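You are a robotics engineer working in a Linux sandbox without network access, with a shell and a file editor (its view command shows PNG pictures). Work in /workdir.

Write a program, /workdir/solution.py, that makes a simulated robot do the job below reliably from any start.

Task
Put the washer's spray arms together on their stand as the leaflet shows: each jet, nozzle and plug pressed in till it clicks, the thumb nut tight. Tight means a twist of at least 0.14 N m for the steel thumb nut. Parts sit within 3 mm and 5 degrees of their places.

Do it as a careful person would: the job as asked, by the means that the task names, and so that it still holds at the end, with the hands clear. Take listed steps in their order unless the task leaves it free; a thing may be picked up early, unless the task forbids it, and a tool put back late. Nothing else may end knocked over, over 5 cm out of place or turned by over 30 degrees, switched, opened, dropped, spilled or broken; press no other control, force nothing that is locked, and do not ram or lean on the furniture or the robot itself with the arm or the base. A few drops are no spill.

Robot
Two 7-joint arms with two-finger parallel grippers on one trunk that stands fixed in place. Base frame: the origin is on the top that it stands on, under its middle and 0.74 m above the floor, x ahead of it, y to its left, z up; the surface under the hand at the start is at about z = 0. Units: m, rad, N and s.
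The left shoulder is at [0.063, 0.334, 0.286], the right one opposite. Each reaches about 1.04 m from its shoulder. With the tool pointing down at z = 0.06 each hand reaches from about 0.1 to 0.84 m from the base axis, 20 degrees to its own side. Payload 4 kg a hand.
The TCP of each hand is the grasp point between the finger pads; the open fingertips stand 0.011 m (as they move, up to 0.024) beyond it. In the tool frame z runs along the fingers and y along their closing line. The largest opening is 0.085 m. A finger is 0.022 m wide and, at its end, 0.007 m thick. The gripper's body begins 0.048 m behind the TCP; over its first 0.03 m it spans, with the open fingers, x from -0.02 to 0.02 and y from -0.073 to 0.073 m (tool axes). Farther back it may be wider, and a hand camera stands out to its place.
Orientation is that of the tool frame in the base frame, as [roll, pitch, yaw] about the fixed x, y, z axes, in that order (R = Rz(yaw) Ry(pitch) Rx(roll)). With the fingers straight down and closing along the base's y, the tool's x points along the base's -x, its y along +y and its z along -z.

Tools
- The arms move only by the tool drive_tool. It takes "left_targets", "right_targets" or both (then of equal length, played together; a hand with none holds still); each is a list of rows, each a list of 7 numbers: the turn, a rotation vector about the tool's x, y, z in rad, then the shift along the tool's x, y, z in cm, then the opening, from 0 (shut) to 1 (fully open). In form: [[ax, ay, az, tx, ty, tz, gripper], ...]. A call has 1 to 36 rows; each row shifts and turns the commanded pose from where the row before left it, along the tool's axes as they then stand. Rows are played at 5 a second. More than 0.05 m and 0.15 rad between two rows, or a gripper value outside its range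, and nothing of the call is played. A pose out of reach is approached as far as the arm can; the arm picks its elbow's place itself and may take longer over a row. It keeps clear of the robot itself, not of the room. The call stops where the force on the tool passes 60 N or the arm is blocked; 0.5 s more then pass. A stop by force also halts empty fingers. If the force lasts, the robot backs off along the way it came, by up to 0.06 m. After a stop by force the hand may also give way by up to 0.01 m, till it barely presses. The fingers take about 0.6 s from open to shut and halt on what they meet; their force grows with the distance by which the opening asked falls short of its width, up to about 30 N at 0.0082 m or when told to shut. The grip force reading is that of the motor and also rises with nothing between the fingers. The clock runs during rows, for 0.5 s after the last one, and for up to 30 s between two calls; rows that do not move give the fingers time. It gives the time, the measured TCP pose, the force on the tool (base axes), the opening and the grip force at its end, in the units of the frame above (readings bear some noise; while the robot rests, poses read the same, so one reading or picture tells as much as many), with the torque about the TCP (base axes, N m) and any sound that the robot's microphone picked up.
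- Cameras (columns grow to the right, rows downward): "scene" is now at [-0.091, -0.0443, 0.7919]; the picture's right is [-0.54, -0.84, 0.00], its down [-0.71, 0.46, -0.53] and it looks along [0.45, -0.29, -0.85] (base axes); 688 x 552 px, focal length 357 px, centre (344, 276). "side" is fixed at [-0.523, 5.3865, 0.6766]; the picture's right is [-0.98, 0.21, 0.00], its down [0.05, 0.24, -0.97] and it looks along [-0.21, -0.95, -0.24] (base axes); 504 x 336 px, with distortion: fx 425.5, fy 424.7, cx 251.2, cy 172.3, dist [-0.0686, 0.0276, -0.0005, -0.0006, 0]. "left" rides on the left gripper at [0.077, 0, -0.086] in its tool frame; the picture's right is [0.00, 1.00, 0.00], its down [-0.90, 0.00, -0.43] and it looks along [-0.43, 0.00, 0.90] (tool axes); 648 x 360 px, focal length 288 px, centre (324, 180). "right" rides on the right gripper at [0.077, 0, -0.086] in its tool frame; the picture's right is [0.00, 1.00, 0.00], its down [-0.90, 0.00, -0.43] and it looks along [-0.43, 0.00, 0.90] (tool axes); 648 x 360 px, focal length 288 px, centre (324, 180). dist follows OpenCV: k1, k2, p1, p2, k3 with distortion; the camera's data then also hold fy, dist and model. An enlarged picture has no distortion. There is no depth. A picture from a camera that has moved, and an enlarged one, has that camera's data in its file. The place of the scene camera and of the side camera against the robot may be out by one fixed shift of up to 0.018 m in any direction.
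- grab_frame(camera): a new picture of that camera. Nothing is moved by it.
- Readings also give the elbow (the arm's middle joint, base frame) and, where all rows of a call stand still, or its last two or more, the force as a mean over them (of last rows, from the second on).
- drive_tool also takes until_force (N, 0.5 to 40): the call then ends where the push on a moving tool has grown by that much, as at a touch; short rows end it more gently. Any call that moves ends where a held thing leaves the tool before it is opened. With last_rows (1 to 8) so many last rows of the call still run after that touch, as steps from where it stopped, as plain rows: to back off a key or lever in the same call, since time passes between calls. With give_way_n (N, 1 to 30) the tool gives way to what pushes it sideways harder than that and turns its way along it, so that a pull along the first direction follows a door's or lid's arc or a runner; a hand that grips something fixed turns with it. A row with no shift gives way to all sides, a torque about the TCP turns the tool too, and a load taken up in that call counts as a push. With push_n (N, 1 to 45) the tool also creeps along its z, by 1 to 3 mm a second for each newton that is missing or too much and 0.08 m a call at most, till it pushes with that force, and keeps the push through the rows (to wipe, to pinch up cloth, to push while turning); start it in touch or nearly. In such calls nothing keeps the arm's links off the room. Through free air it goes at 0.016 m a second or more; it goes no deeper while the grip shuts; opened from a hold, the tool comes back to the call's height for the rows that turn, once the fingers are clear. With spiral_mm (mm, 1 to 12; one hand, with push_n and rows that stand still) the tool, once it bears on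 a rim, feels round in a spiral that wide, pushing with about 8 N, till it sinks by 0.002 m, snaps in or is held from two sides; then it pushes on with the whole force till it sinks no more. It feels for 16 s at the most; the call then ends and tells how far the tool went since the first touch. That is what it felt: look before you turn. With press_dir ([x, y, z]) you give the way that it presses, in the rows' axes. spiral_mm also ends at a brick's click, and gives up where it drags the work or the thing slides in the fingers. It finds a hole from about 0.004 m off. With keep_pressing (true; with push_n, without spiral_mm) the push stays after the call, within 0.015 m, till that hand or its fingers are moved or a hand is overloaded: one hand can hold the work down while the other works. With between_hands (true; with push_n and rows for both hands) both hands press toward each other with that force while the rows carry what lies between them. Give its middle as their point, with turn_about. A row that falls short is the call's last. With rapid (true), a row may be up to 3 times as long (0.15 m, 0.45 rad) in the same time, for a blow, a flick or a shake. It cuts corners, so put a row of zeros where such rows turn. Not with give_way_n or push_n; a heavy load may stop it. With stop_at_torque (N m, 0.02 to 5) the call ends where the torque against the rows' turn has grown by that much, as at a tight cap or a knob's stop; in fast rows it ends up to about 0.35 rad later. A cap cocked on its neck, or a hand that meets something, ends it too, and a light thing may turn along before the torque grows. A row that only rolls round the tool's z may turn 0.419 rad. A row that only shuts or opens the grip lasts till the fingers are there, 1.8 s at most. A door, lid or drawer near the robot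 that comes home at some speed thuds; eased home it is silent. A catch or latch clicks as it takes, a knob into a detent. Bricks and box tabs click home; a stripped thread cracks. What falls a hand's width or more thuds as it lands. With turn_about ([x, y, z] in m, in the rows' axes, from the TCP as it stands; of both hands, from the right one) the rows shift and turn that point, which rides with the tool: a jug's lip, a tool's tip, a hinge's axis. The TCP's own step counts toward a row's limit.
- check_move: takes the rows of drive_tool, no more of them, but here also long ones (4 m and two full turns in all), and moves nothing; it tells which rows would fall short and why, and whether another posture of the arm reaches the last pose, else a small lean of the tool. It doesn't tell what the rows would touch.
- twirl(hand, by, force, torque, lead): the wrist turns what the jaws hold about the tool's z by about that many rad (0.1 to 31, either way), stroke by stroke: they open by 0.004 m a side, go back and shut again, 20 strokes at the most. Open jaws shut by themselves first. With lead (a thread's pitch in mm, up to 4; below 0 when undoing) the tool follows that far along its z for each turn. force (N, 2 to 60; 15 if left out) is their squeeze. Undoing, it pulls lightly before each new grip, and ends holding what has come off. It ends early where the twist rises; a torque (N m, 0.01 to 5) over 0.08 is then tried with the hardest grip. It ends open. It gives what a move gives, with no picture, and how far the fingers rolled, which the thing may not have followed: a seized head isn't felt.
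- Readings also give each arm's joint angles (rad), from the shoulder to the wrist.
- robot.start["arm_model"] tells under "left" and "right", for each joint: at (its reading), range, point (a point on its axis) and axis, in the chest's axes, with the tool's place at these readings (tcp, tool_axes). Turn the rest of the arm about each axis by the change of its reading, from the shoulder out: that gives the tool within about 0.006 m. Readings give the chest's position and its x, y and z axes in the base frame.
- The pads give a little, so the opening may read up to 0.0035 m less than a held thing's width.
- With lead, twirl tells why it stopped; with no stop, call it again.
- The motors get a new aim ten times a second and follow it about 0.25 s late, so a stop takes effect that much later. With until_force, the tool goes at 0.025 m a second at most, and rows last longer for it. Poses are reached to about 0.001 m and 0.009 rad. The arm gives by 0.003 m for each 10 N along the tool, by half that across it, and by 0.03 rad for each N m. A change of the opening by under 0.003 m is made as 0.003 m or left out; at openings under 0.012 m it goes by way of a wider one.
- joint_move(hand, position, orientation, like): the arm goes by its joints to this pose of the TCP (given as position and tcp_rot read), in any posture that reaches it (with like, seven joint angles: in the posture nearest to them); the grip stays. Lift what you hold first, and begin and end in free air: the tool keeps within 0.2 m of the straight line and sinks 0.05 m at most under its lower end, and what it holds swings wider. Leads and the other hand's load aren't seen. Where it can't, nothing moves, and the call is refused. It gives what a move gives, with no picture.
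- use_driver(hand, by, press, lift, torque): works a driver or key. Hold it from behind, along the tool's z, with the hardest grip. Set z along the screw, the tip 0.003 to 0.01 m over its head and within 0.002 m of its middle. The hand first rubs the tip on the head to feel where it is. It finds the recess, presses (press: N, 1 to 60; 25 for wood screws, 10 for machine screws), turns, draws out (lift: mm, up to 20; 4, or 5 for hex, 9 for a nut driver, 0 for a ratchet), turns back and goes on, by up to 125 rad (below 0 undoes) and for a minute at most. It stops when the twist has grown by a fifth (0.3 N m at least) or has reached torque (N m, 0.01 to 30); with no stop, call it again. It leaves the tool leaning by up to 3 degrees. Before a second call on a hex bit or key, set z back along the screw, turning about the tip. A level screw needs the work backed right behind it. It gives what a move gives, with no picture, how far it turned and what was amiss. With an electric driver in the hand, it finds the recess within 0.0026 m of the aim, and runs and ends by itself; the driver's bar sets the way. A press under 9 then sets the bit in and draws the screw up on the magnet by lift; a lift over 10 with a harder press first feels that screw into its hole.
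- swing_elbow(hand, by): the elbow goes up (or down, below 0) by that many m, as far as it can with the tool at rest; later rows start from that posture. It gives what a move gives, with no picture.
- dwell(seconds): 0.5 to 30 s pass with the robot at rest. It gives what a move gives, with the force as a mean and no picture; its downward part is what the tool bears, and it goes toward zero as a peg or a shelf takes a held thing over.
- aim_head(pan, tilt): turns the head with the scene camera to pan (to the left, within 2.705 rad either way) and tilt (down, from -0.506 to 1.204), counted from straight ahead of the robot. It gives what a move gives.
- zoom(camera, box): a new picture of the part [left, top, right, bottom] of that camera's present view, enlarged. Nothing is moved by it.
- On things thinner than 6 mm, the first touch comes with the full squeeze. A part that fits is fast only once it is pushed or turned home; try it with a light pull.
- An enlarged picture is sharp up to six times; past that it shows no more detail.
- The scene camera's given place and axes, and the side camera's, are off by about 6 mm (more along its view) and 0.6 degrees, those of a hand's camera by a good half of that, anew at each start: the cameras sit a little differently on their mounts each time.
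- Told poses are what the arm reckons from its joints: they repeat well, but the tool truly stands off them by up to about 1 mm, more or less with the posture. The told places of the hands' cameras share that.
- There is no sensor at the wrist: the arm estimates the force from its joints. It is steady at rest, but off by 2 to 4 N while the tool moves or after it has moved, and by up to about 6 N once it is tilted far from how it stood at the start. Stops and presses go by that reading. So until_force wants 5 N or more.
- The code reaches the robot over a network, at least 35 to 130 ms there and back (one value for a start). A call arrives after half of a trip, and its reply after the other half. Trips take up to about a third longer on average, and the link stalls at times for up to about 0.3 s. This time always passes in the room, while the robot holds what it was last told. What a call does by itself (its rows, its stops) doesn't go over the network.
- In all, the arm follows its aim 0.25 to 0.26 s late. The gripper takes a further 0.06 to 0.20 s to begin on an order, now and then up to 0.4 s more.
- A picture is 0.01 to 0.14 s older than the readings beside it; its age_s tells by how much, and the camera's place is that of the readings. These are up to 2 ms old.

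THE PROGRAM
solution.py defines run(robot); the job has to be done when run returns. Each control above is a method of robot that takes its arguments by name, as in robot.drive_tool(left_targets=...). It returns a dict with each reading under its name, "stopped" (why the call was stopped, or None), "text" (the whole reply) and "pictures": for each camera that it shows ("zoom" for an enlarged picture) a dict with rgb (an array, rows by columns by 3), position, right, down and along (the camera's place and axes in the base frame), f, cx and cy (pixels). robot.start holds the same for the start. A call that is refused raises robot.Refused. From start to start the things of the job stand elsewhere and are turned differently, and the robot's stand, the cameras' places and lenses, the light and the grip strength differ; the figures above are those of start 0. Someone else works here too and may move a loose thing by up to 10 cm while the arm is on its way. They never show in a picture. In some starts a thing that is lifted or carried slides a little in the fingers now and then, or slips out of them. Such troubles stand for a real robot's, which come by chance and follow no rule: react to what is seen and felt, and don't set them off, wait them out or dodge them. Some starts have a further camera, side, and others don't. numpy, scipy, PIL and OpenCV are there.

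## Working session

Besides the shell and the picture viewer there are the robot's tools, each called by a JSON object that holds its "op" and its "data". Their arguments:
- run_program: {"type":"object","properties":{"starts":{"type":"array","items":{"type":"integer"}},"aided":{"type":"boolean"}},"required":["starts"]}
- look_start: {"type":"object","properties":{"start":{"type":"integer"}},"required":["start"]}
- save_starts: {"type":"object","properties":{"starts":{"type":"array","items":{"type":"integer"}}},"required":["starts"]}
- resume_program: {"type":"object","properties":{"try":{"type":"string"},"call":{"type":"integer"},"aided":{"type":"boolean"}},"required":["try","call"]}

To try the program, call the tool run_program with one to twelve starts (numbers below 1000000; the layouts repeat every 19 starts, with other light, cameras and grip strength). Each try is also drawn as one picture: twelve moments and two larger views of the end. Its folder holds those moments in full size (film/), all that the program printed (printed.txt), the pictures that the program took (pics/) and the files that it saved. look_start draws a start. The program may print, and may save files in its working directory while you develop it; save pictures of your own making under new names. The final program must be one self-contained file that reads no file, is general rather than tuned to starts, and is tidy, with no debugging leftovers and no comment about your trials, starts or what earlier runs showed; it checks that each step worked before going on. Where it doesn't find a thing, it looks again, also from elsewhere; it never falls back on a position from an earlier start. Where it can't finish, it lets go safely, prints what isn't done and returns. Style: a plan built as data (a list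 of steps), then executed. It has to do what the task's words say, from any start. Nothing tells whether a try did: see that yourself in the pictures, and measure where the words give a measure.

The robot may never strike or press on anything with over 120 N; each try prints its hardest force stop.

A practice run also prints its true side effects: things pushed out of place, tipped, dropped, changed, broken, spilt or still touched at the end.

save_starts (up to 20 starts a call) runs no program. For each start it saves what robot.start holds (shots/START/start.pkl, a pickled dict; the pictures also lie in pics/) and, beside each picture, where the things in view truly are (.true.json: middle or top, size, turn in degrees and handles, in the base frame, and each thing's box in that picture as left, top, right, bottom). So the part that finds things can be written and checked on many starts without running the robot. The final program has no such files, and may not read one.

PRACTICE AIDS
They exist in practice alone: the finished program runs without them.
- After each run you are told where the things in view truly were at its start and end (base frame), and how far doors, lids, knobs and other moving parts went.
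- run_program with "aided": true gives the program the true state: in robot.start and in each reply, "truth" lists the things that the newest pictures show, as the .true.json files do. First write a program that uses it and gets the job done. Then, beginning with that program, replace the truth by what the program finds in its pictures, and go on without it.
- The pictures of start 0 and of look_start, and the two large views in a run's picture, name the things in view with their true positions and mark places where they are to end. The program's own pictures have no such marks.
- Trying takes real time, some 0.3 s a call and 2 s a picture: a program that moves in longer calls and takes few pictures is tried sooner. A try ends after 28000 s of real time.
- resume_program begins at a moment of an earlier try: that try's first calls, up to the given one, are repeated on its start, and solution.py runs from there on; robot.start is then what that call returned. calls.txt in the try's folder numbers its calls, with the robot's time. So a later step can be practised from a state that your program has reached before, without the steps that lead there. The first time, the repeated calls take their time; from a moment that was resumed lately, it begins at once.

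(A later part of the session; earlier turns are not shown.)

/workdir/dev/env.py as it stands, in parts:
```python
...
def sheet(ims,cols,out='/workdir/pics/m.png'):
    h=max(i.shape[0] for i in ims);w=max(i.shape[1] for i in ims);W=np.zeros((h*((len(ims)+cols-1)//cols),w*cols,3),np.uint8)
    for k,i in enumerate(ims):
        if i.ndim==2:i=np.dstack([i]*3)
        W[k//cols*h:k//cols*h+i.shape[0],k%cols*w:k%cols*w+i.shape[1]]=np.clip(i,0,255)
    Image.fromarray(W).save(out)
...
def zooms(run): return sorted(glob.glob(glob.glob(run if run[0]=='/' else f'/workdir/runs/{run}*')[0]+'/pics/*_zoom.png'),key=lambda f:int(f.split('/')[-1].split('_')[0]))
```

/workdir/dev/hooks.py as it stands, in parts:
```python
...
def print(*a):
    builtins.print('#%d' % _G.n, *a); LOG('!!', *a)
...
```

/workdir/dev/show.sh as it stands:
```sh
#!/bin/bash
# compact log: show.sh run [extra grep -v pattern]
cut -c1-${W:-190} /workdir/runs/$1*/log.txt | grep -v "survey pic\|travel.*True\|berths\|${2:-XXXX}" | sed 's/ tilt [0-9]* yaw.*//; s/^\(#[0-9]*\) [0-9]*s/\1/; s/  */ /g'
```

```bash
cd /workdir && cat dev/env.py; cat src/52_bench.py src/54_detect.py; grep "survey pic" runs/038_start3/log.txt | awk -F'[# ]' '$2>200 && $2<345' | cut -c1-200
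```

```text
import glob,pickle,json,time,sys
from PIL import Image
for _f in sorted(glob.glob('/workdir/src/*.py')): exec(compile(open(_f).read(),_f,'exec'))
np.set_printoptions(precision=3,suppress=True,linewidth=170)
def start(s): return pickle.load(open(f'/workdir/shots/{s}/start.pkl','rb'))
def sheet(ims,cols,out='/workdir/pics/m.png'):
    h=max(i.shape[0] for i in ims);w=max(i.shape[1] for i in ims);W=np.zeros((h*((len(ims)+cols-1)//cols),w*cols,3),np.uint8)
    for k,i in enumerate(ims):
        if i.ndim==2:i=np.dstack([i]*3)
        W[k//cols*h:k//cols*h+i.shape[0],k%cols*w:k%cols*w+i.shape[1]]=np.clip(i,0,255)
    Image.fromarray(W).save(out)
def overlay(view,items,gain=1.5,up=1,crop=None):
    im=cv2.resize(np.clip(view.rgb*gain,0,255).astype(np.uint8),None,fx=up,fy=up,interpolation=cv2.INTER_CUBIC);allp=[]
    for it in items:
        shape,pose=it[:2];_,px,n,w,_=visible_edges(shape,pose,view,it[2] if len(it)>2 else None);allp.append(px)
        for (u,v),ww in zip((px+.5)*up-.5,w): im[int(round(v)),int(round(u))]=(255,0,255) if ww>.6 else (0,255,255)
    if crop:
        px=np.vstack(allp)*up;c=(px.min(0)+px.max(0))/2;x0=int(np.clip(c[0]-crop[0]/2,0,im.shape[1]-crop[0]));y0=int(np.clip(c[1]-crop[1]/2,0,im.shape[0]-crop[1]));im=im[y0:y0+crop[1],x0:x0+crop[0]]
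    return im
def residuals(shape,pose,view,screen=None,reach=3):
    pts,px,n,w,_=visible_edges(shape,pose,view,screen)
    if len(pts)<1: return pts,px,n,w,np.zeros(0),np.zeros(0)
    pl,st=edge_candidates(view,px,n,reach);m=st*np.exp(-.5*(pl/(.6*reach))**2);b=m.argmax(1);e=np.arange(len(b))
    return pts,px,n,w,pl[e,b],m[e,b]
def bundle(build,x0,sig,iters=(6,4,3,3,2,2),verbose=True,fsc=.5):
    """build(x)->[(shape,pose,view,screen)]; x: dict; sig: dict of prior sigmas. Point identity via nearest 3D match."""
    from scipy.spatial import cKDTree
    names=list(sig);x=dict(x0)
    for reach in iters:
        base=build(x);R=[residuals(*b,reach=reach) for b in base];J=[]
        for k in names:
            h=sig[k]*0.01;x2=dict(x);x2[k]+=h;col=[]
            for b,r in zip(build(x2),R):
                if len(r[0])==0: continue
                p2=b[1].out(b[0].edges(b[1].into(b[2].eye.p))[0]);d,i=cKDTree(p2).query(r[0]);dv=((b[2].pixels(p2[i])-r[1])*r[2]).sum(1)/0.01
                dv[d>0.0003]=0;col.append(dv)
            J.append(np.concatenate(col))
        J=np.array(J).T;res=np.concatenate([r[4] for r in R]);w0=np.concatenate([r[3]*r[5] for r in R]);st=np.array([(x[k]-x0[k])/sig[k] for k in names]);d=np.zeros(len(names))
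        for _ in range(5):
            w=w0/(1+((res-J@d)/max(fsc,reach*.25))**2)/.5**2*.3;H=J.T@(J*w[:,None])+np.eye(len(names));d=np.linalg.solve(H,J.T@(w*res)-st)
        for k,dd in zip(names,d): x[k]+=dd*sig[k]
    sd=np.sqrt(np.diag(np.linalg.inv(H)))
    if verbose: print(' '.join('%s=%.2f(%.2f)'%(k,x[k],s*sig[k]) for k,s in zip(names,sd) if k[0]!='_'),'| rms %.2f sup %.2f'%(np.sqrt(np.average((res-J@d)**2,weights=w)),w0.sum()/np.concatenate([r[3] for r in R]).sum()))
    return x
def P6(x,k): return Pose(np.array([x[k+c] for c in 'xyz'])/1000,turn(np.radians([x[k+c] for c in 'abc'])))
def add6(x,sig,k,sp,sr):
    for c in 'xyz': x[k+c]=0.;sig[k+c]=sp
    for c in 'abc': x[k+c]=0.;sig[k+c]=sr
class _U(pickle.Unpickler):
    def persistent_load(s,k): return None if k[0]=='none' else globals()[k[1]] if k[0]=='cls' else next(x for x in KINDS if x.name==k[1])
def states(run,tags=None):
    run=glob.glob(f'/workdir/runs/{run}*')[0]
    with open(run+'/states.pkl','rb') as f:
        while True:
            try: d=_U(f).load()
            except EOFError: return
            if tags is None or d['tag'] in tags: d['run']=run;yield d
def view_of(d):
    v=d['view'];rgb=np.array(Image.open(zooms(d['run'])[getattr(v,'pic',d['pic'])]))
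    return View(dict(rgb=rgb,f=v.f,cx=v.centre[0]+.5,cy=v.centre[1]+.5),v.eye,v.screen)
def zooms(run): return sorted(glob.glob(glob.glob(run if run[0]=='/' else f'/workdir/runs/{run}*')[0]+'/pics/*_zoom.png'),key=lambda f:int(f.split('/')[-1].split('_')[0]))
# ---------------------------------------------------------------- what is known of the bench

WORK_AREA = np.array([(-0.45, -0.62), (0.4, 0.64)])
BOARD_TOP = 0.014


class Bench:
    """The stand; the leaflet and the work place, given in the stand's frame; and the parts, loose or fitted."""

    def __init__(self, stand, leaflet):
        self.stand, self.leaflet = stand, leaflet
        self.boards, self.loose, self.fitted = [], [], []
        self.chart = Chart(stand.p[:2] + WORK_AREA[0], stand.p[:2] + WORK_AREA[1], 0.003)
        self.wood = np.zeros(self.chart.shape, bool)

    def holds(self, points, border=0.0):
        local = self.stand.into(points)[..., :2]
        return np.all((local > WORK_AREA[0] + border) & (local < WORK_AREA[1] - border), axis=-1)

    def furniture(self):
        """The walls, the next work place, the robot's mast and the leaflet."""
        stand = self.stand
        solids = [block(stand, (0.41, -1.0, 0.0), (0.6, 2.0, 1.5), 0.015),
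                  block(stand, (-1.0, -0.8, 0.0), (0.6, -0.635, 1.5), 0.015),
                  block(stand, (0.1, 0.68, 0.0), (0.41, 1.6, 0.27), 0.015),
                  block(stand, (-0.45, 0.68, 0.0), (0.1, 1.6, 0.06), 0.015),
                  drum(Pose(), 0.062, 0.0, 0.1, 0.008),
                  block(Pose(), (-0.12, -0.045, 0.1), (0.045, 0.045, 0.9), 0.015)]
        return solids + moved(LEAFLET.solids, stand * self.leaflet, 0.009)

    def solids(self):
        plate, *uprights = moved(STAND.solids, self.stand)
        return (self.furniture() + self.boards + [plate] + moved(uprights, Pose(), 0.001)
                + solids_of(self.loose, 0.001) + solids_of(self.fitted))

    def shelves(self):
        """The level faces that a part may lie on, as boxes, the highest first."""
        boxes = moved(STAND.solids[:1], self.stand) + self.boards
        boxes += [thing.solids()[-1] for thing in self.loose + self.fitted if thing.kind.form == "bar"]
        return sorted(boxes, key=lambda shelf: -shelf.pose.p[2] - shelf.half[2])

    def levels_along(self, view, pixel, height):
        """Each level on which a thing may rest that shows at a pixel with a point `height` over its foot,
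        with that point."""
        found = []
        for shelf in self.shelves():
            level = shelf.pose.p[2] + shelf.half[2]
            point = view.on_plane(pixel, level + height)
            if level + height < view.eye.p[2] and np.all(np.abs(shelf.pose.into(point)[:2]) < shelf.half[:2]):
                found.append((level, point))
                if level < 0.03:
                    return found
        return found + [(0.0, view.on_plane(pixel, height))]

    def level_under(self, thing):
        for shelf in self.shelves():
            level = shelf.pose.p[2] + shelf.half[2]
            if level < thing.middle[2] and np.all(np.abs(shelf.pose.into(thing.middle)[:2]) < shelf.half[:2]):
                return level
        return 0.0

    def note_boards(self, view, is_wood, is_clear):
        """Add a view's wooden pixels to the chart, and box in each wooden patch."""
        points = np.concatenate([self.chart.points(0.002), self.chart.points(BOARD_TOP)])
        seen, wood = (np.minimum(*np.split(view.sample(np.float32(mask), view.pixels(points), cv2.BORDER_CONSTANT), 2))
                      for mask in (is_clear, is_wood))
        is_steep = unit(view.eye.p - self.chart.points(0.0))[..., 2] > 0.65
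        self.wood = np.where(is_steep & (seen > 0.99), wood > 0.3, self.wood)
        patches = ndimage.binary_opening(ndimage.binary_closing(self.wood), iterations=2)
        labels, count = ndimage.label(patches)
        self.boards = []
        for label in range(1, count + 1):
            cells = np.argwhere(labels == label)
            if len(cells) * self.chart.cell ** 2 > 0.0015:
                (x, y), sides, angle = cv2.minAreaRect(self.chart.place(cells, 0.0)[:, :2].astype(np.float32))
                half = np.array(sides) / 2 + self.chart.cell / 2
                frame = flat_pose(x, y, math.radians(angle))
                self.boards.append(block(frame, (*-half, 0.0), (*half, BOARD_TOP), 0.001))

    def note(self, thing):
        """Take in a sighting: of things that claim the same room, a bar stays, or else the better seen one."""
        def rank(one):
            return one.kind.form == "bar", one.merit

        rivals = [known for known in self.loose
                  if known.kind is thing.kind and thing.kind.form == "bar" or known.overlaps(thing)]
        if all(rank(thing) > rank(rival) for rival in rivals):
            self.loose = [known for known in self.loose if known not in rivals] + [thing]

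    @contextlib.contextmanager
    def without(self, thing):
        loose = self.loose
        self.loose = [other for other in loose if other is not thing]
        try:
            yield
        finally:
            self.loose = loose

    def of_kind(self, kind):
        return [thing for thing in self.loose if thing.kind is kind]
# ---------------------------------------------------------------- finding things in pictures

HUES = {"red": (-60, -12), "orange": (-16, 17), "yellow": (5, 50), "green": (75, 145), "blue": (160, 215)}
NEW_MERIT, KNOWN_MERIT = 0.47, 0.33


def plate_places(view):
    """The likeliest places of the stand's grey-blue plate in a picture of the head's camera, with their scores."""
    chart = Chart((0.1, -0.9), (0.8, 0.9), 0.004)
    pixels = view.pixels(chart.points(PLATE_TOP))
    colours, inside = view.sample(view.log, pixels), view.holds(pixels)
    if not inside.any():
        return []
    bright, warm, _ = shades(colours - np.median(colours[inside], 0))
    plate = np.clip((-warm - 0.06) / 0.1, 0, 1) * (bright < 0.05) * (bright > -1.0) * (warm > -0.6) * inside
    beyond = (np.abs(np.stack(np.indices((91, 91)), -1) - 45) * chart.cell - PLATE_HALF).max(-1)
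    within, around = beyond < 0, (beyond > 0.004) & (beyond < 0.03)
    kernel = within / within.sum() - around / around.sum()
    scores = cv2.filter2D(plate.astype(np.float32), -1, kernel.astype(np.float32), borderType=cv2.BORDER_CONSTANT)
    return [(score, chart.place(cell[::-1], 0.0)) for score, cell in peaks(scores, 30, 0.2)[:2]]


def find_bench(view):
    """The bench round the stand and the leaflet that a view of the head's camera shows, or None."""
    for _, place in plate_places(view):
        starts = scan(STAND, [flat_pose(*place[:2], a) for a in (-0.06, 0, 0.06)], [view], (0.03, 0.03, 0), 0.003, count=3)
        stand = best_fit(STAND, starts, [view], freedom((0.01, 0.01, 0.006), (0.008, 0.008, 0.02)), reaches=(4, 3, 2))
        poses = [stand.pose * flat_pose(0.19, 0, a) for a in np.linspace(-0.2, 0.2, 9)]
        starts = scan(LEAFLET, poses, [view], (0.08, 0.12, 0), 0.005, count=5)
        leaflet = best_fit(LEAFLET, starts, [view], freedom((0.01, 0.01, 0.002), (0.005, 0.01, 0.04)), reaches=(4, 3, 2))
        if min(stand.support, leaflet.support) > 0.45 and min(stand.seen, leaflet.seen) > 0.4:
            behind = stand.pose.inverse() * leaflet.pose
            return Bench(flat_pose(*stand.pose.p[:2], stand.pose.yaw), flat_pose(*behind.p[:2], behind.yaw))
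    return None


def camera_mount(pictures):
    """Where a hand's camera truly sits, from pictures of the finger pads, each with its opening."""
    sights = [(pad_shape(opening), View(picture, CAMERA_MOUNT)) for picture, opening in pictures]
    starts = scan(sights[0][0], [Pose()], [sights[0][1]], (0.012, 0.012, 0.012), 0.0015, count=3)
    fits = [fit(sights, Pose(), freedom([0.005] * 3, [0.007] * 3), None, start, (12, 8, 4, 3, 2)) for start in starts]
    best = max(fits, key=lambda result: result.support)
    return best.pose.inverse() * CAMERA_MOUNT, best.support


def peaks(image, radius, least):
    """The local maxima of an image over `least`, highest first, as (value, (column, row))."""
    is_top = (image >= ndimage.maximum_filter(image, 2 * round(radius) + 1)) & (image > least)
    labels, count = ndimage.label(is_top)
    found = [(float(image[round(v), round(u)]), np.array([u, v]))
             for v, u in ndimage.center_of_mass(is_top, labels, range(1, count + 1))]
    return sorted(found, key=lambda entry: -entry[0])


class Survey:
    """One view of the bench, read for the parts that lie in it."""

    def __init__(self, view, bench):
        self.view, self.bench, self.masks = view, bench, {}
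        self.fixed = moved(STAND.solids[1:], bench.stand) + solids_of(bench.fitted)
        self.known = self.fixed + bench.furniture() + view.screen.members
        ground = view.on_plane(np.stack(np.indices((view.height, view.width))[::-1], -1), 0.0)
        bars = solids_of(thing for thing in bench.fitted if thing.kind.form == "bar")
        hidden = view.cover(solids_of(thing for thing in bench.fitted if thing.kind.form != "bar")
                            + bench.furniture() + view.screen.members) | view.cover(self.fixed) & ~view.cover(bars)
        self.is_clear = bench.holds(ground) & ~ndimage.binary_dilation(hidden, iterations=2)
        self.scale = 1 / view.pixel_size(ground[view.height // 2, view.width // 2])
        table = self.is_clear & ~view.cover(bench.shelves())
        self.table_share = table.mean()
        white = np.median(view.log[table if self.table_share > 0.05 else np.ones_like(table)], 0)
        self.bright, warm, green = shades(view.log - white)
        self.hue, self.strength = np.degrees(np.arctan2(1.15 * green, warm)), np.hypot(1.15 * green, warm)

    def darkness(self, size):
        """By how much each pixel is darker than what lies round it within `size`."""
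        across = 2 * round(size * self.scale / 2) + 1
        return cv2.morphologyEx(self.bright, cv2.MORPH_BLACKHAT, np.ones((across, across), np.uint8))

    def hue_between(self, low, high):
        return (self.hue - low) % 360 < high - low

    def mask(self, colour):
        if colour not in self.masks:
            self.masks[colour] = self.pixels_of(colour)
        return self.masks[colour]

    def pixels_of(self, colour):
        if colour == "black":
            return (self.strength < 0.45) & ((self.darkness(0.06) > 0.55) | (self.bright < -1.2))
        if colour == "wood":
            return (self.strength > 0.2) & (self.strength < 0.8) & self.hue_between(5, 55) & (self.bright > -0.95)
        return (self.strength > 0.45) & self.hue_between(*HUES[colour])

    def blobs(self, colour, size):
        """The pixels round which a colour gathers."""
        share = cv2.GaussianBlur((self.mask(colour) & self.is_clear).astype(np.float32), (0, 0), size * self.scale)
        return [pixel for _, pixel in peaks(share, 1.6 * size * self.scale, 0.3)[:10]]

    def holes(self):
        """The pixels of small dark spots."""
        dark = cv2.GaussianBlur(self.darkness(0.02) * (self.strength < 0.9), (0, 0), 0.002 * self.scale)
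        return [pixel for _, pixel in peaks(dark * self.is_clear, 0.008 * self.scale, 0.25)[:60]]

    def colour_match(self, thing):
        """How well a thing's outline is filled by its colour, and no more than that, from 0 to 1."""
        if thing.kind.colour in ("steel", "grey"):
            body = self.view.cover(thing.solids()) & self.is_clear
            return float(np.mean(self.strength[body] < 0.33)) if body.any() else 0.0
        body, mask = self.view.cover(thing.solids()), self.mask(thing.kind.colour)
        outside = ndimage.distance_transform_edt(~body) / self.scale
        inside, around = body & self.is_clear, (outside > 0.002) & (outside < 0.006) & self.is_clear
        if not inside.any() or not around.any():
            return 0.0
        return min(1.0, mask[inside].mean() / (0.85 if thing.kind.form == "peg" else 0.7)) * (1 - mask[around].mean())

    def judge(self, kind, starts):
        """The thing of this kind that fits best from one of these poses, with its merit."""
        result = best_fit(kind.shape, starts, [self.view], lying_freedom(kind), Solids(self.known), (4, 3, 2))
        thing = Thing(kind, result.pose)
        thing.merit = result.support * self.colour_match(thing) * min(1.0, result.seen / (0.55 if kind.form == "bar" else 0.8))
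        return thing

    def small_part(self, kind, pixel, height):
        """The best reading of a blob as a washer or peg: upright, on its head or on its side."""
        tried = []
        for level, point in self.bench.levels_along(self.view, pixel, height):
            postures = [[UP] if kind.form == "washer" else [-UP]]
            if kind.form == "peg" or kind is SLEEVE:
                postures.append([heading(a) for a in np.arange(24 if kind.form == "peg" else 12) * math.pi / 12])
            for axes in postures:
                poses = [resting(kind, point, axis, level) for axis in axes]
                reach = 0.6 * kind.radius
                tried.append(self.judge(kind, scan(kind.shape, poses, [self.view], (reach, reach, 0), 0.0012, count=2)))
        return max(tried, key=lambda thing: thing.merit)

    def bar(self, kind, holes):
        """The bar whose row of holes lies best on the dark spots, or None."""
        spots = np.array([self.view.on_plane(pixel, kind.height) for pixel in holes]).reshape(-1, 3)
        places, found = np.array(kind.holes + [0.0]), []
        for a, b in itertools.combinations(spots, 2):
            gap = np.linalg.norm(b - a)
            for first in places[np.abs(places[None] - places[:, None] - gap).min(1) < 0.003] if gap > 0.025 else ():
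                row = a + (places - first)[:, None] * (b - a) / gap
                misses = np.linalg.norm(row[:, None] - spots, axis=2).min(1)
                if np.sum(misses < 0.004) >= 3:
                    pose = flat_pose(*row[-1, :2], math.atan2(b[1] - a[1], b[0] - a[0]))
                    found.append((np.maximum(1 - misses / 0.008, 0).sum(), pose))
        starts = []
        for _, pose in sorted(found, key=lambda entry: -entry[0]):
            if len(starts) < 4 and all(np.linalg.norm(pose.p - start.p) > 0.01 for start in starts):
                starts.append(pose)
        return max((self.judge(kind, [start]) for start in starts), key=lambda thing: thing.merit, default=None)

    def sightings(self, kind, holes):
        if kind.form == "bar":
            return [thing for thing in [self.bar(kind, holes)] if thing]
        if kind is NUT:
            bars = [thing for thing in self.bench.loose + self.bench.fitted if thing.kind.form == "bar"]
            drilled = self.view.cover(self.bench.boards + solids_of(bars))
            return [self.small_part(kind, pixel, kind.height) for pixel in holes
                    if not drilled[round(pixel[1]), round(pixel[0])]]
        size = (0.55 if kind.form == "peg" else 0.75) * kind.radius
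        return [self.small_part(kind, pixel, kind.height / 2) for pixel in self.blobs(kind.colour, size)]

    def is_in_view(self, thing):
        others = Solids(self.known + solids_of(known for known in self.bench.loose if known is not thing))
        share = visible_edges(thing.kind.shape, thing.pose, self.view, others)[-1]
        return share > (0.6 if thing.kind.form == "bar" else 0.85)

    def take_in(self, kinds, focus=None):
        """Note the boards and the parts of these kinds, in place of the focus and of all that should be in view."""
        bench, holes = self.bench, self.holes()
        if self.table_share > 0.3:
            bench.note_boards(self.view, self.mask("wood"), self.is_clear)
        for kind in kinds:
            expected = [thing for thing in bench.of_kind(kind) if thing is focus or self.is_in_view(thing)]
            bench.loose = [thing for thing in bench.loose if thing not in expected]
            found = [thing for thing in self.sightings(kind, holes) if thing.merit > NEW_MERIT]
            again = [self.judge(kind, [thing.pose.raised(bench.level_under(thing) - thing.foot)]) for thing in expected]
            for thing in found + [thing for thing in again if thing.merit > KNOWN_MERIT]:
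                if bench.holds(thing.middle) and not thing.sinks_into(self.fixed):
                    bench.note(thing)


def lying_freedom(kind):
    """How far the pose of a part that rests on the bench may be off a first guess."""
    return freedom((0.004, 0.004, 0.0006), (0.004, 0.004, {"washer": 0.03, "bar": 0.03, "peg": 0.2}[kind.form]))
#230 421s   survey pic 40 0.8s loose 14 boards 2 ['m0.78 [ 0.9 -0.3  0.3] ']
#238 448s   survey pic 41 1.5s loose 14 boards 2 ['m0.80 [ 1.   2.9 -0.6] ']
#242 459s   survey pic 42 1.0s loose 14 boards 2 ['m0.83 [1.1 1.7 0.3] ']
#251 481s   survey pic 44 3.7s loose 14 boards 2 
#251 481s   survey pic 44 2.3s loose 14 boards 2 
#254 498s   survey pic 45 0.6s loose 14 boards 2 ['m0.82 [0.3 0.2 0.4] ']
#263 520s   survey pic 47 1.7s loose 14 boards 2 
#263 520s   survey pic 47 4.1s loose 14 boards 2 
#267 537s   survey pic 48 1.3s loose 14 boards 2 ['m0.80 [2.5 2.6 1.3] ']
#271 548s   survey pic 49 0.6s loose 14 boards 2 ['m0.81 [ 0.6 -1.2  0.4] ']
#280 566s   survey pic 51 1.2s loose 14 boards 2 
#280 566s   survey pic 51 4.4s loose 14 boards 2 
#284 585s   survey pic 52 1.5s loose 14 boards 2 ['m0.79 [1.9 4.5 1.2] ']
#288 607s   survey pic 53 0.6s loose 14 boards 2 ['m0.83 [ 0.6 -0.9  0.3] ']
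#297 624s   survey pic 55 3.0s loose 13 boards 2 
#297 624s   survey pic 55 2.8s loose 14 boards 2 
#300 640s   survey pic 56 0.8s loose 14 boards 2 ['m0.83 [-0.5  0.5  0.4] ']
#309 664s   survey pic 58 1.3s loose 14 boards 2 
#309 664s   survey pic 58 4.0s loose 14 boards 2 
#313 687s   survey pic 59 1.4s loose 14 boards 2 ['m0.78 [ 4.8 -0.   1.9] ']
#317 698s   survey pic 60 0.6s loose 14 boards 2 ['m0.83 [ 0.5 -1.4  0.6] ']
#326 721s   survey pic 62 1.0s loose 14 boards 2 
#326 721s   survey pic 62 3.2s loose 14 boards 2 
#330 741s   survey pic 63 1.4s loose 14 boards 2 ['m0.79 [4.8 0.2 1.8] ']
#334 751s   survey pic 64 1.2s loose 14 boards 2 ['m0.84 [ 0.5 -1.1  0.4] ']
#343 771s   survey pic 66 2.5s loose 14 boards 2 
#343 771s   survey pic 66 1.3s loose 14 boards 2 
```

View /workdir/runs/038_start3/film.png

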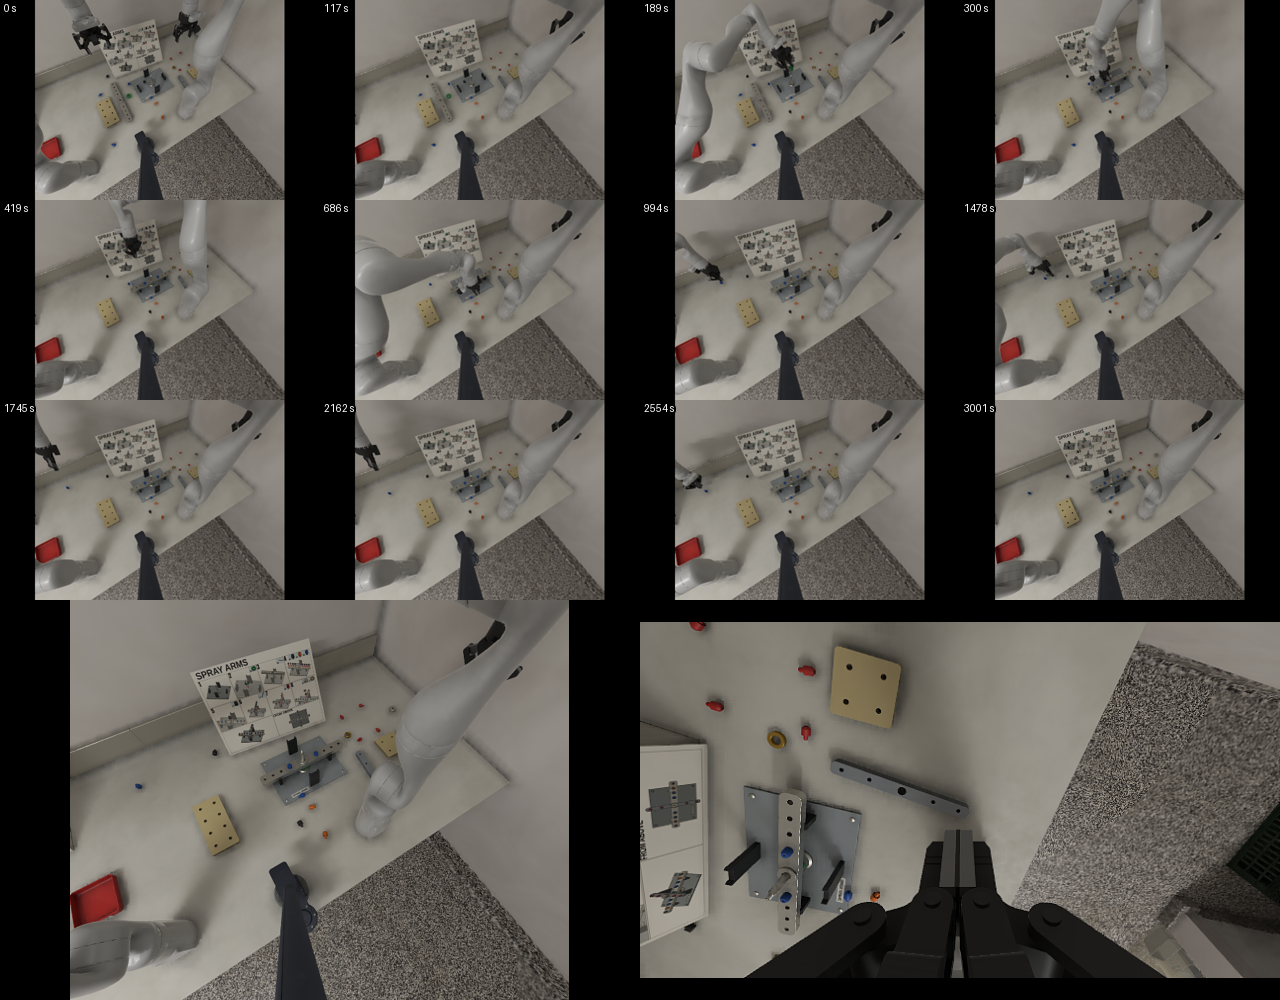

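```bash
cd /workdir && echo ---4; W=200 dev/show.sh 038_start4 "seat pic\|hold pic\|feel short" | awk -F'[# ]' '$2>26 && $2<90' | head -40; echo ---6;  W=220 dev/show.sh 038_start6 | awk -F'[# ]' '$2>975 && $2<1030'
```

```text
---4
#27 stand [274.3 -49.4 0. ] yaw 0.08 leaflet [172.2 60.2 0. ]
#27 found [('arm', ['0.74']), ('arm', ['0.83']), ('ring', ['0.87']), ('sleeve', ['0.74']), ('bush', ['0.83']), ('nut', ['0.65']), ('plug', ['0.69', '0.86']), ('jet', ['0.87', '0.91']), ('jet', ['0
#27 !! counts [1, 1, 1, 1, 1, 1, 2, 2, 4, 4] 2
#35 mount [ 4.2 0.4 -4.5] sup 0.91
#37 STEP keep the spacer sleeve within reach real 201 cpu 65
#37 STEP keep the brass bush within reach real 201 cpu 65
#37 STEP keep the thumb nut within reach real 201 cpu 65
#37 STEP keep the black end plug within reach real 201 cpu 65
#37 STEP keep the orange jet within reach real 201 cpu 65
#46 gripped orange jet None cost 1.21 w 16.9
#52 laid down [130. 200. 8.4]
#52 STEP keep the blue jet within reach real 260 cpu 83
#62 gripped blue jet None cost 0.29 w 16.9
#68 laid down [ 50. -320. 8.4]
#68 STEP keep the red nozzle within reach real 325 cpu 105
#68 STEP fit the bearing ring (0, 0, 24) real 326 cpu 106
#74 !! fit the bearing ring: there is no way to take the bearing ring
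#74 search bearing ring 2 None
---6
#979 feel short 0.3 F [ 0.1 -1.7 1.3] w 27.2
#979 lowered height -0.1
#982 seat pic 122 sup 0.82 seen 0.08 size 0.3 shift [ 0.3 0.1 -0.2] yaw 0.06
#982 seated pic 122 sup 0.78 seen 0.79 size 0.8 height -0.3 tilt 0.3 
#982 STEP fit the thumb nut (0, 0, 104) real 1595 cpu 268
#990 feel short 0.8 F [0.8 0.3 1.7] w 41.2
#992 gripped thumb nut (0.0,) cost 0.14 w 29.7
#996 hold pic 124 sup 0.47 seen 1.00 size 1.4 moved [-1.3 -0.1 1.6] [ 0.8 -1.3 0. ] 
#996 seat pic 124 sup 0.76 seen 0.12 size 0.2 shift [ 0.1 -0.1 -0.2] yaw -0.17
#1001 >> drive_tool {'until_force': 8.0} ["stopped in row 7 (right hand): the force on the tool changed by as much as was asked; the commanded pose now lies on the row's line, as far along as the tool got"]
#1001 feel short 11.7 F [ 0.2 -0.3 1.6] w 29.1
#1004 >> drive_tool {'until_force': 8.0} ["stopped in row 8 (right hand): the force on the tool changed by as much as was asked; the commanded pose now lies on the row's line, as far along as the tool got"]
#1004 feel short 10.8 F [0.4 0.1 0.3] w 29.1
#1004 lowered height 10.8
#1010 seat pic 125 sup 0.68 seen 0.10 size -0.1 shift [-0.4 0.6 0.1] yaw 0.11
#1010 seated pic 125 sup 0.17 seen 1.00 size 0.4 height 10.0 tilt 0.4 
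#1010 !! fit the thumb nut: the thumb nut does not show in its place
#1013 seat pic 126 sup 0.60 seen 0.10 size -0.1 shift [-0.5 0.1 0.1] yaw -0.03
#1013 seated pic 126 sup 0.19 seen 1.00 size 0.2 height 9.8 tilt 0.8 
#1013 !! fit the thumb nut: the thumb nut does not show in its place
#1016 seat pic 127 sup 0.61 seen 0.10 size -0.1 shift [-0.6 0.6 0.1] yaw 0.06
#1016 seated pic 127 sup 0.20 seen 1.00 size 0.3 height 9.7 tilt 0.4 
#1016 search thumb nut 1 [ 0.4 -0.5 0.1]
#1022 !! fit the thumb nut: the thumb nut does not show in its place
#1022 search thumb nut 1 None
```

```bash
cd /workdir && echo ---5; W=200 dev/show.sh 038_start5 "XXX" | awk -F'[# ]' '($2>165 && $2<190) || ($2>645 && $2<745)' | cut -c1-170
```

```text
---5
#171 >> drive_tool {} ['heard: snap']
#171 bear right 1.5:0 2.3:0 3.2:1 3.3:3 3.4:5 3.4:9 3.7:12 6.4:8
#171 felt 0.7
#172 STEP fit the blue jet (0, -55, 52) real 437 cpu 114
#180 feel short 0.8 F [-0.4 1.5 0.5] w 28.8
#182 gripped blue jet (0.9,) cost 0.36 w 16.8
#188 hold pic 36 sup 0.73 seen 0.89 size 0.0 moved [-0.3 0.7 -0.3] [-4.1 -0.2 3.2] 
#188 seat pic 36 sup 0.76 seen 0.17 size 0.2 shift [-0.4 0.3 0.2] yaw 0.44
#188 !! fit the blue jet: the blue jet could not be lined up
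#650 feel short 0.4 F [ 1.4 -0.2 1.2] w 37.9
#652 gripped spacer sleeve (0.25,) cost 0.25 w 26.0
#656 hold pic 77 sup 0.76 seen 1.00 size -0.4 moved [ 0.1 0.1 -0.5] [-0.1 -0.7 -0. ] 
#656 seat pic 77 sup 0.90 seen 0.05 size -0.2 shift [-0.9 0.6 0.1] yaw 0.05
#661 feel short 0.5 F [1.9 0.7 0.3] w 26.0
#661 lowered height 0.3
#664 seat pic 78 sup 0.76 seen 0.11 size -0.1 shift [-0.9 0. 0.1] yaw 0.17
#664 seated pic 78 sup 0.78 seen 0.80 size 0.1 height 1.1 tilt 0.3 
#664 STEP fit the rinse arm (0, 0, 80) real 1150 cpu 205
#671 feel short 1.2 F [ 0.2 -0.8 1. ] w 30.0
#673 gripped rinse arm (-0.01, -0.2) cost 1.39 w 24.0
#673 travel right False [ 368. -151. 165.2] yaw 0 lean -11 0.5s
#673 travel right False [ 381.1 -151. 165.2] yaw -180 lean -11 0.7s
#673 !! fit the rinse arm: the rinse arm could not be lined up
#679 feel short 2.0 F [0.1 0. 6.2] w 24.0
#681 laid down [ 50. -240. 8.]
#689 feel short 0.6 F [0.8 0.4 1.6] w 37.2
#691 gripped rinse arm (0.01, -0.2) cost 0.44 w 24.0
#695 hold pic 81 sup 0.80 seen 0.65 size 0.2 moved [-0.1 0. 0.3] [-0.1 -0.4 0.1] 
#695 seat pic 81 sup 0.72 seen 0.21 size -0.0 shift [-1.1 0.3 0.2] yaw 0.13
#695 !! fit the rinse arm: the rinse arm could not be lined up
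#701 feel short 0.5 F [ 0. -0.7 1.5] w 24.0
#703 laid down [ 10. 240. 8.]
#711 feel short 0.3 F [ 0.9 -0.6 1. ] w 37.2
#713 gripped rinse arm (0.0, 0.0) cost 0.19 w 24.0
#714 >> joint_move {'hand': 'right', 'position': [0.38371699075336396, 0.08963693291235526, 0.09142222067316855], 'like': [0.91341150973576, 0.7381724004608539, 0.0, 1.50
#714 !! fit the rinse arm: the right arm was stopped: stopped (right hand): the held thing left the tool; the commanded pose is now the measured one
#715 !! the rinse arm has slipped from the fingers
#715 search rinse arm 1 [0.4 0.1 0.1]
#725 feel short 0.7 F [ 0.7 -0.6 0.9] w 36.0
#727 gripped rinse arm (0.03, -0.2) cost 0.85 w 24.0
#727 travel right False [ 408. -150.8 165. ] yaw 0 lean -11 0.7s
#727 travel right False [ 341.1 -151.2 165. ] yaw -180 lean -11 0.6s
#727 !! fit the rinse arm: the rinse arm could not be lined up
#733 feel short 1.5 F [ 0.1 -1.5 5.2] w 24.0
#735 laid down [ 10. 240. 8.]
#743 feel short 0.2 F [-0.3 0.6 1.1] w 37.2
```

```bash
cd /workdir && for s in 1 2; do W=220 dev/show.sh 038_start$s | awk '/STEP fit the thumb/{p=1} p' | cut -c1-230; echo; done; cat src/50_parts.py | sed -n 1,155p
```

```text
#1108 STEP fit the thumb nut (0, 0, 104) real 1923 cpu 372
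#1115 feel short 0.5 F [1.8 0.2 1.6] w 41.3
#1117 gripped thumb nut (0.0,) cost 0.33 w 30.0
#1118 >> joint_move {'hand': 'right', 'position': [0.5162676639906297, -0.2940433202109393, 0.09252092011098507], 'like': [0.0807411723505447, 0.6144056626200112, 0.0, 1.7701647692502682, -0.0, 0.757022221719514, -
#1118 !! fit the thumb nut: the right arm was stopped: stopped (right hand): the held thing left the tool; the commanded pose is now the measured one
#1119 !! the thumb nut has slipped from the fingers
#1119 search thumb nut 1 [ 0.5 -0.3 0.1]
#1130 feel short 0.3 F [ 0. -0.2 -1.1] w 41.5
#1132 gripped thumb nut (0.0,) cost 0.40 w 29.3
#1136 hold pic 140 sup 0.50 seen 1.00 size 0.7 moved [-1.3 -0. 0.3] [-0.1 -4.7 -0. ] 
#1136 seat pic 140 sup 0.73 seen 0.12 size -0.0 shift [-1.6 -0.1 0.2] yaw 0.15
#1139 hold pic 141 sup 0.54 seen 0.99 size 0.4 moved [-0.2 0.1 0.5] [0.2 0.3 0. ] 
#1139 seat pic 141 sup 0.73 seen 0.13 size -0.2 shift [-1.6 0.3 0.2] yaw 0.04
#1144 >> drive_tool {'until_force': 8.0} ["stopped in row 10 (right hand): the force on the tool changed by as much as was asked; the commanded pose now lies on the row's line, as far along as the tool got"]
#1144 feel short 6.2 F [0.8 0.9 2. ] w 29.3
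#1144 lowered height 6.1
#1150 seat pic 142 sup 0.64 seen 0.16 size -0.2 shift [-1.4 0. 0.3] yaw -0.11
#1150 seated pic 142 sup 0.59 seen 1.00 size 1.9 height 7.5 tilt 0.6 
#1152 >> twirl {'hand': 'right', 'by': 31.0, 'force': 20.0, 'torque': 0.25, 'lead': 1.25} ['fingers rolled: 15.184', 'strokes: 6']
#1152 twirl [ 373.8 -150.2 129.8] [ 1.4 0.7 1.3 2.1 -0.8 1. -3.1] [0.124, -0.0719, 0.612] None
#1154 >> twirl {'hand': 'right', 'by': 31.0, 'force': 20.0, 'torque': 0.25, 'lead': 1.25} ['fingers rolled: 12.566', 'strokes: 5']
#1154 twirl [ 374.8 -150.2 130.5] [ 1.4 0.7 1.3 2.1 -0.8 1. -3.1] [0.121, -0.0671, 0.609] None
#1156 >> twirl {'hand': 'right', 'by': 31.0, 'force': 20.0, 'torque': 0.25, 'lead': 1.25} ['fingers rolled: 9.652', 'strokes: 6', 'stopped: the twist at the wrist rose to the torque asked for']
#1156 twirl [ 374.4 -150.2 129.4] [ 0.9 0.4 0.5 2.1 -0.3 0.7 -1.1] [0.1679, -0.2001, 0.6712] the twist at the wrist rose to the torque asked for
#1158 >> twirl {'hand': 'right', 'by': 31.0, 'force': 20.0, 'torque': 0.25, 'lead': 1.25} ['fingers rolled: 0.017', 'strokes: 2', 'stopped: the twist at the wrist rose to the torque asked for']
#1158 twirl [ 373.4 -149.1 132.3] [ 0.9 0.4 0.5 2.1 -0.3 0.8 -1.1] [0.167, -0.2021, 0.672] the twist at the wrist rose to the torque asked for
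#1160 seat pic 143 sup 0.66 seen 0.16 size -0.0 shift [-1.2 0. 0.1] yaw -0.14
#1160 seated pic 143 sup 0.64 seen 0.94 size 1.8 height -0.0 tilt 0.5 
#1160 STEP take the hands away real 2162 cpu 385
#1161 !! The spray arms are put together.
#1161 END real 2167 cpu 385

#1079 STEP fit the thumb nut (0, 0, 104) real 1946 cpu 344
#1086 feel short 0.6 F [-0.5 0. 2.2] w 41.3
#1088 gripped thumb nut (0.0,) cost 0.60 w 30.0
#1091 hold pic 130 sup 0.58 seen 1.00 size 0.8 moved [-2. -0.1 0.1] [ 0.4 -3.8 0. ] 
#1091 seat pic 130 sup 0.66 seen 0.16 size -0.2 shift [-1.5 0.5 0.3] yaw 0.02
#1094 hold pic 131 sup 0.53 seen 1.00 size 0.5 moved [-0.4 -0.1 0.7] [0.3 0.1 0. ] 
#1094 seat pic 131 sup 0.72 seen 0.13 size -0.3 shift [-1.7 0.6 0.3] yaw -0.10
#1099 >> drive_tool {'until_force': 8.0} ["stopped in row 10 (right hand): the force on the tool changed by as much as was asked; the commanded pose now lies on the row's line, as far along as the tool got"]
#1099 feel short 6.7 F [-1.5 -0.2 2.4] w 29.5
#1099 lowered height 6.6
#1105 seat pic 132 sup 0.66 seen 0.14 size 0.1 shift [-1.9 0.5 0.1] yaw -0.42
#1105 seated pic 132 sup 0.55 seen 1.00 size 1.9 height 8.8 tilt 4.6 
#1107 >> twirl {'hand': 'right', 'by': 31.0, 'force': 20.0, 'torque': 0.25, 'lead': 1.25} ['fingers rolled: 15.01', 'strokes: 6']
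#1107 twirl [ 373.9 -150.3 130.6] [ 1.4 0.8 1.4 2.1 -0.9 1.1 -3.1] [0.1181, -0.0399, 0.5852] None
#1109 >> twirl {'hand': 'right', 'by': 31.0, 'force': 20.0, 'torque': 0.25, 'lead': 1.25} ['fingers rolled: 12.566', 'strokes: 5']
#1109 twirl [ 373.6 -150.1 130.9] [ 1.4 0.8 1.4 2.1 -0.9 1.1 -3.1] [0.1182, -0.0379, 0.5838] None
#1111 >> twirl {'hand': 'right', 'by': 31.0, 'force': 20.0, 'torque': 0.25, 'lead': 1.25} ['fingers rolled: 9.652', 'strokes: 6', 'stopped: the twist at the wrist rose to the torque asked for']
#1111 twirl [ 373.9 -150.1 129.7] [ 1. 0.4 0.7 2.1 -0.4 0.8 -1.2] [0.1609, -0.1809, 0.6661] the twist at the wrist rose to the torque asked for
#1113 >> twirl {'hand': 'right', 'by': 31.0, 'force': 20.0, 'torque': 0.25, 'lead': 1.25} ['fingers rolled: 0.017', 'strokes: 2', 'stopped: the twist at the wrist rose to the torque asked for']
#1113 twirl [ 373.4 -149.2 133.1] [ 1. 0.4 0.7 2.1 -0.4 0.8 -1.3] [0.1561, -0.179, 0.6672] the twist at the wrist rose to the torque asked for
#1115 seat pic 133 sup 0.67 seen 0.13 size -0.3 shift [-1.4 0.8 0.3] yaw 0.00
#1115 seated pic 133 sup 0.59 seen 1.00 size -0.6 height 1.0 tilt 1.4 
#1115 STEP take the hands away real 2160 cpu 349
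#1116 !! The spray arms are put together.
#1116 END real 2166 cpu 349

# ---------------------------------------------------------------- the stand and the parts (sizes in mm)

PLATE_TOP, FLANGE_TOP, SPINDLE_TOP = 0.006, 0.024, 0.1175
SADDLE_HALF = 0.00565
PLATE_HALF = np.array([0.104, 0.134])
SADDLES = ((106.0, 24.8, 33.7, 43.6, 0.0), (82.8, 18.7, 79.4, 88.8, math.pi / 2))


def box(low, high):
    return block(Pose(), np.array(low) / 1000, np.array(high) / 1000)


def saddle(distance, half_width, seat, top, yaw):
    """A fork that holds a spray arm, across the y axis and then turned by `yaw`."""
    ear = [(half_width, top - 2), (half_width - 2, top), (half_width - 3.7, top), (half_width - 5.7, top - 2),
           (half_width - 5.7, seat)]
    shape = prism([(-half_width, 6), (half_width, 6), *ear, *[(-x, y) for x, y in ear[::-1]]], -5.65, 5.65, 0.003)
    shape.solids = [box((-half_width, 6, -5.65), (half_width, seat, 5.65))] + [
        box((side * half_width, seat, -5.65), (side * (half_width - 5.7), top, 5.65)) for side in (1, -1)]
    return shape.at(flat_pose(0, 0, yaw) * Pose((0.0, distance / 1000, 0.0), turn((math.pi / 2, 0.0, 0.0))))


def stand_shape():
    shape = prism(rounded(208, 267.5, 1, 1), 0, 6, 0.005)
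    shape.solids = [box((-104, -134, 0), (104, 134, 6))]
    shape += lathe([(24, 6), (24, 10), (20, 10), (20, 24), (7, 24), (7, 102), (4, 106), (4, 116.5), (3, 117.5),
                    (0, 117.5)], 0.002)
    for *sizes, yaw in SADDLES:
        shape += saddle(*sizes, yaw) + saddle(*sizes, yaw + math.pi)
    return shape


def leaflet_shape():
    """The leaflet's outline and frame lines, from the middle of its foot; it leans back toward x."""
    shape = Shape()
    for (y0, z0), (y1, z1) in (
            *[((-210, z), (210, z)) for z in (0, 297)], *[((y, 0), (y, 297)) for y in (-210, 210)],
            *[((-202, z), (202, z)) for z in (93, 181)], ((0, 8), (0, 265)),
            *[((y, 93), (y, 265)) for y in (-101, 101)]):
        shape += line((0, y0, z0), (0, y1, z1), 0.008)
    shape.solids = [box((0, -210, -6), (30, 210, 297))]
    shape = shape.at(Pose((0.0, 0.0, 0.006), about_y(math.radians(30.3))))
    shape.solids += [box((60, -210, 0), (193, 210, 100)), box((110, -210, 100), (193, 210, 190))]
    return shape


def pad_shape(opening):
    """The edges of the finger pads that the hand's own camera sees."""
    inner, tip = 500 * opening + 3.6 * opening, 1000 * fingertip(opening)
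    base, shape = tip - 37.5, Shape()
    for side in (1, -1):
        for (x0, y0, z0), (x1, y1, z1) in (
                ((11, 6.65, base + 1), (11, 6.65, tip - 8)), ((11, 1.55, base + 1), (11, 1.55, tip - 5)),
                ((11, 2, base), (11, 6, base)), ((9.4, 1, tip - 1), (9.4, 6, tip - 1)),
                ((-11, 0, base + 3), (-11, 0, tip - 7)), ((-6, 0, tip), (6, 0, tip)),
                ((10, 1.55, base), (-10, 1.55, base))):
            shape += line((x0, side * (inner + y0), z0), (x1, side * (inner + y1), z1), 0.0007)
    return shape


class Kind:
    """A sort of part. Its form is a washer or a bar, with the origin under its middle, or a peg, with the origin
    in its shoulder, the head up and the stem down."""

    def __init__(self, name, form, colour, shape, radius, height, **sizes):
        self.name, self.form, self.colour, self.shape = name, form, colour, shape
        self.radius, self.height = radius / 1000, height / 1000
        self.stem = sizes.get("stem", 0.0) / 1000
        self.half_length = sizes.get("half_length", radius) / 1000
        self.barrel = sizes.get("barrel", height) / 1000
        self.holes = [side * x / 1000 for x in sizes.get("holes", ()) for side in (1, -1)]
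        self.points = np.vstack([surface(solid, 0.008) for solid in shape.solids])


def washer(name, colour, radius, height, hole, outer_chamfer, inner_chamfer):
    shape = lathe([(hole, 0), (radius - outer_chamfer, 0), (radius, outer_chamfer), (radius, height - outer_chamfer),
                   (radius - outer_chamfer, height), (hole + inner_chamfer, height), (hole, height - inner_chamfer),
                   (hole, 0)], 0.0015)
    shape.solids = [drum(Pose(), radius / 1000, 0.0, (height - inner_chamfer) / 1000)]
    return Kind(name, "washer", colour, shape, radius, height)


def bar(name, colour, length, width, height, corner, holes, hole_radius, hub):
    shape = prism(rounded(length, width, corner), 0, height, 0.004) + hub
    shape.solids.append(box((1 - length / 2, -width / 2, 0), (length / 2 - 1, width / 2, height)))
    for x in holes:
        shape += bore(x, 0, height, hole_radius) + bore(-x, 0, height, hole_radius)
    return Kind(name, "bar", colour, shape, width / 2, height, half_length=length / 2, holes=holes)


def peg(name, colour, radius, barrel, crown, height, stem_radius, stem):
    shape = lathe([(0, -stem), (stem_radius - 1.3, -stem), (stem_radius, 1.9 - stem), (stem_radius, 0), (radius, 0),
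                   (radius, barrel), (crown, height), (0, height)], 0.0007)
    return Kind(name, "peg", colour, shape, radius, height, stem=stem, barrel=barrel)


STAND, LEAFLET = stand_shape(), leaflet_shape()
RING = washer("bearing ring", "green", 18, 10, 7.5, 0.7, 1.1)
SLEEVE = washer("spacer sleeve", "black", 12.9, 22, 7.5, 0.5, 1.0)
BUSH = washer("brass bush", "yellow", 13.95, 8, 7.5, 0.5, 1.0)
NUT = washer("thumb nut", "steel", 14.7, 15, 4.25, 0.7, 0.6)
WASH_ARM = bar("wash arm", "steel", 340, 35.9, 18, 12, (154, 122, 90, 55), 4.65, lathe(
    [(16.3, 18), (16.3, 23.4), (15.7, 24), (8.7, 24), (7.7, 23), (7.7, 20)], 0.002))
RINSE_ARM = bar("rinse arm", "grey", 250, 24, 16, 8, (106, 58), 3.7, bore(0, 0, 16, 7.3))
PLUG = peg("black end plug", "black", 8.8, 12.5, 7.3, 14.05, 4.4, 10)
ORANGE_JET = peg("orange jet", "orange", 8.42, 11.1, 5.4, 15.1, 4.4, 10)
BLUE_JET = peg("blue jet", "blue", 8.42, 11.1, 5.4, 15.1, 4.4, 10)
NOZZLE = peg("red nozzle", "red", 6.88, 10.5, 4.0, 13.95, 3.4, 9)
KINDS = (WASH_ARM, RINSE_ARM, RING, SLEEVE, BUSH, NUT, PLUG, ORANGE_JET, BLUE_JET, NOZZLE)


class Thing:
    """A part at a pose, and how well the pictures bore that out."""

    def __init__(self, kind, pose, merit=1.0):
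        self.kind, self.pose, self.merit = kind, pose, merit

    @property
    def middle(self):
        return self.pose.out((0.0, 0.0, self.kind.height / 2))

    @property
    def axis(self):
        return self.pose.R[:, 2]

    @property
    def points(self):
        return self.pose.out(self.kind.points)

    @property
    def foot(self):
        return self.points[:, 2].min()

    @property
    def is_lying(self):
        return abs(self.axis[2]) < 0.9

    def solids(self, margin=0.0):
        return moved(self.kind.shape.solids, self.pose, margin)

    def sinks_into(self, solids):
        return Solids(solids).clearance(np.vstack([self.points, self.middle])) < -0.003

    def overlaps(self, other):
        return self.sinks_into(other.solids()) or other.sinks_into(self.solids())


def solids_of(things, margin=0.0):
    return [solid for thing in things for solid in thing.solids(margin)]


def resting(kind, middle, axis, level):
    """The pose of a part that rests at a level with its middle over a point; its axis is level, up or down."""
    height = kind.radius if abs(axis[2]) < 0.7 else kind.height / 2
    return axis_pose(np.array([middle[0], middle[1], level + height]) - np.array(axis) * kind.height / 2, axis)
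```

```bash
cd /workdir && python3 - <<'E'
exec(open('dev/env.py').read())
z=zooms('038_start6')
ims=[np.array(Image.open(z[i])) for i in (123,124,125,126,127,128)]
print([i.shape for i in ims])
sheet([cv2.resize(i,None,fx=430/max(i.shape[:2]),fy=430/max(i.shape[:2]),interpolation=cv2.INTER_AREA) for i in ims],3)
E
```

```text
[(360, 648, 3), (360, 648, 3), (360, 648, 3), (360, 648, 3), (360, 648, 3), (360, 648, 3)]
```

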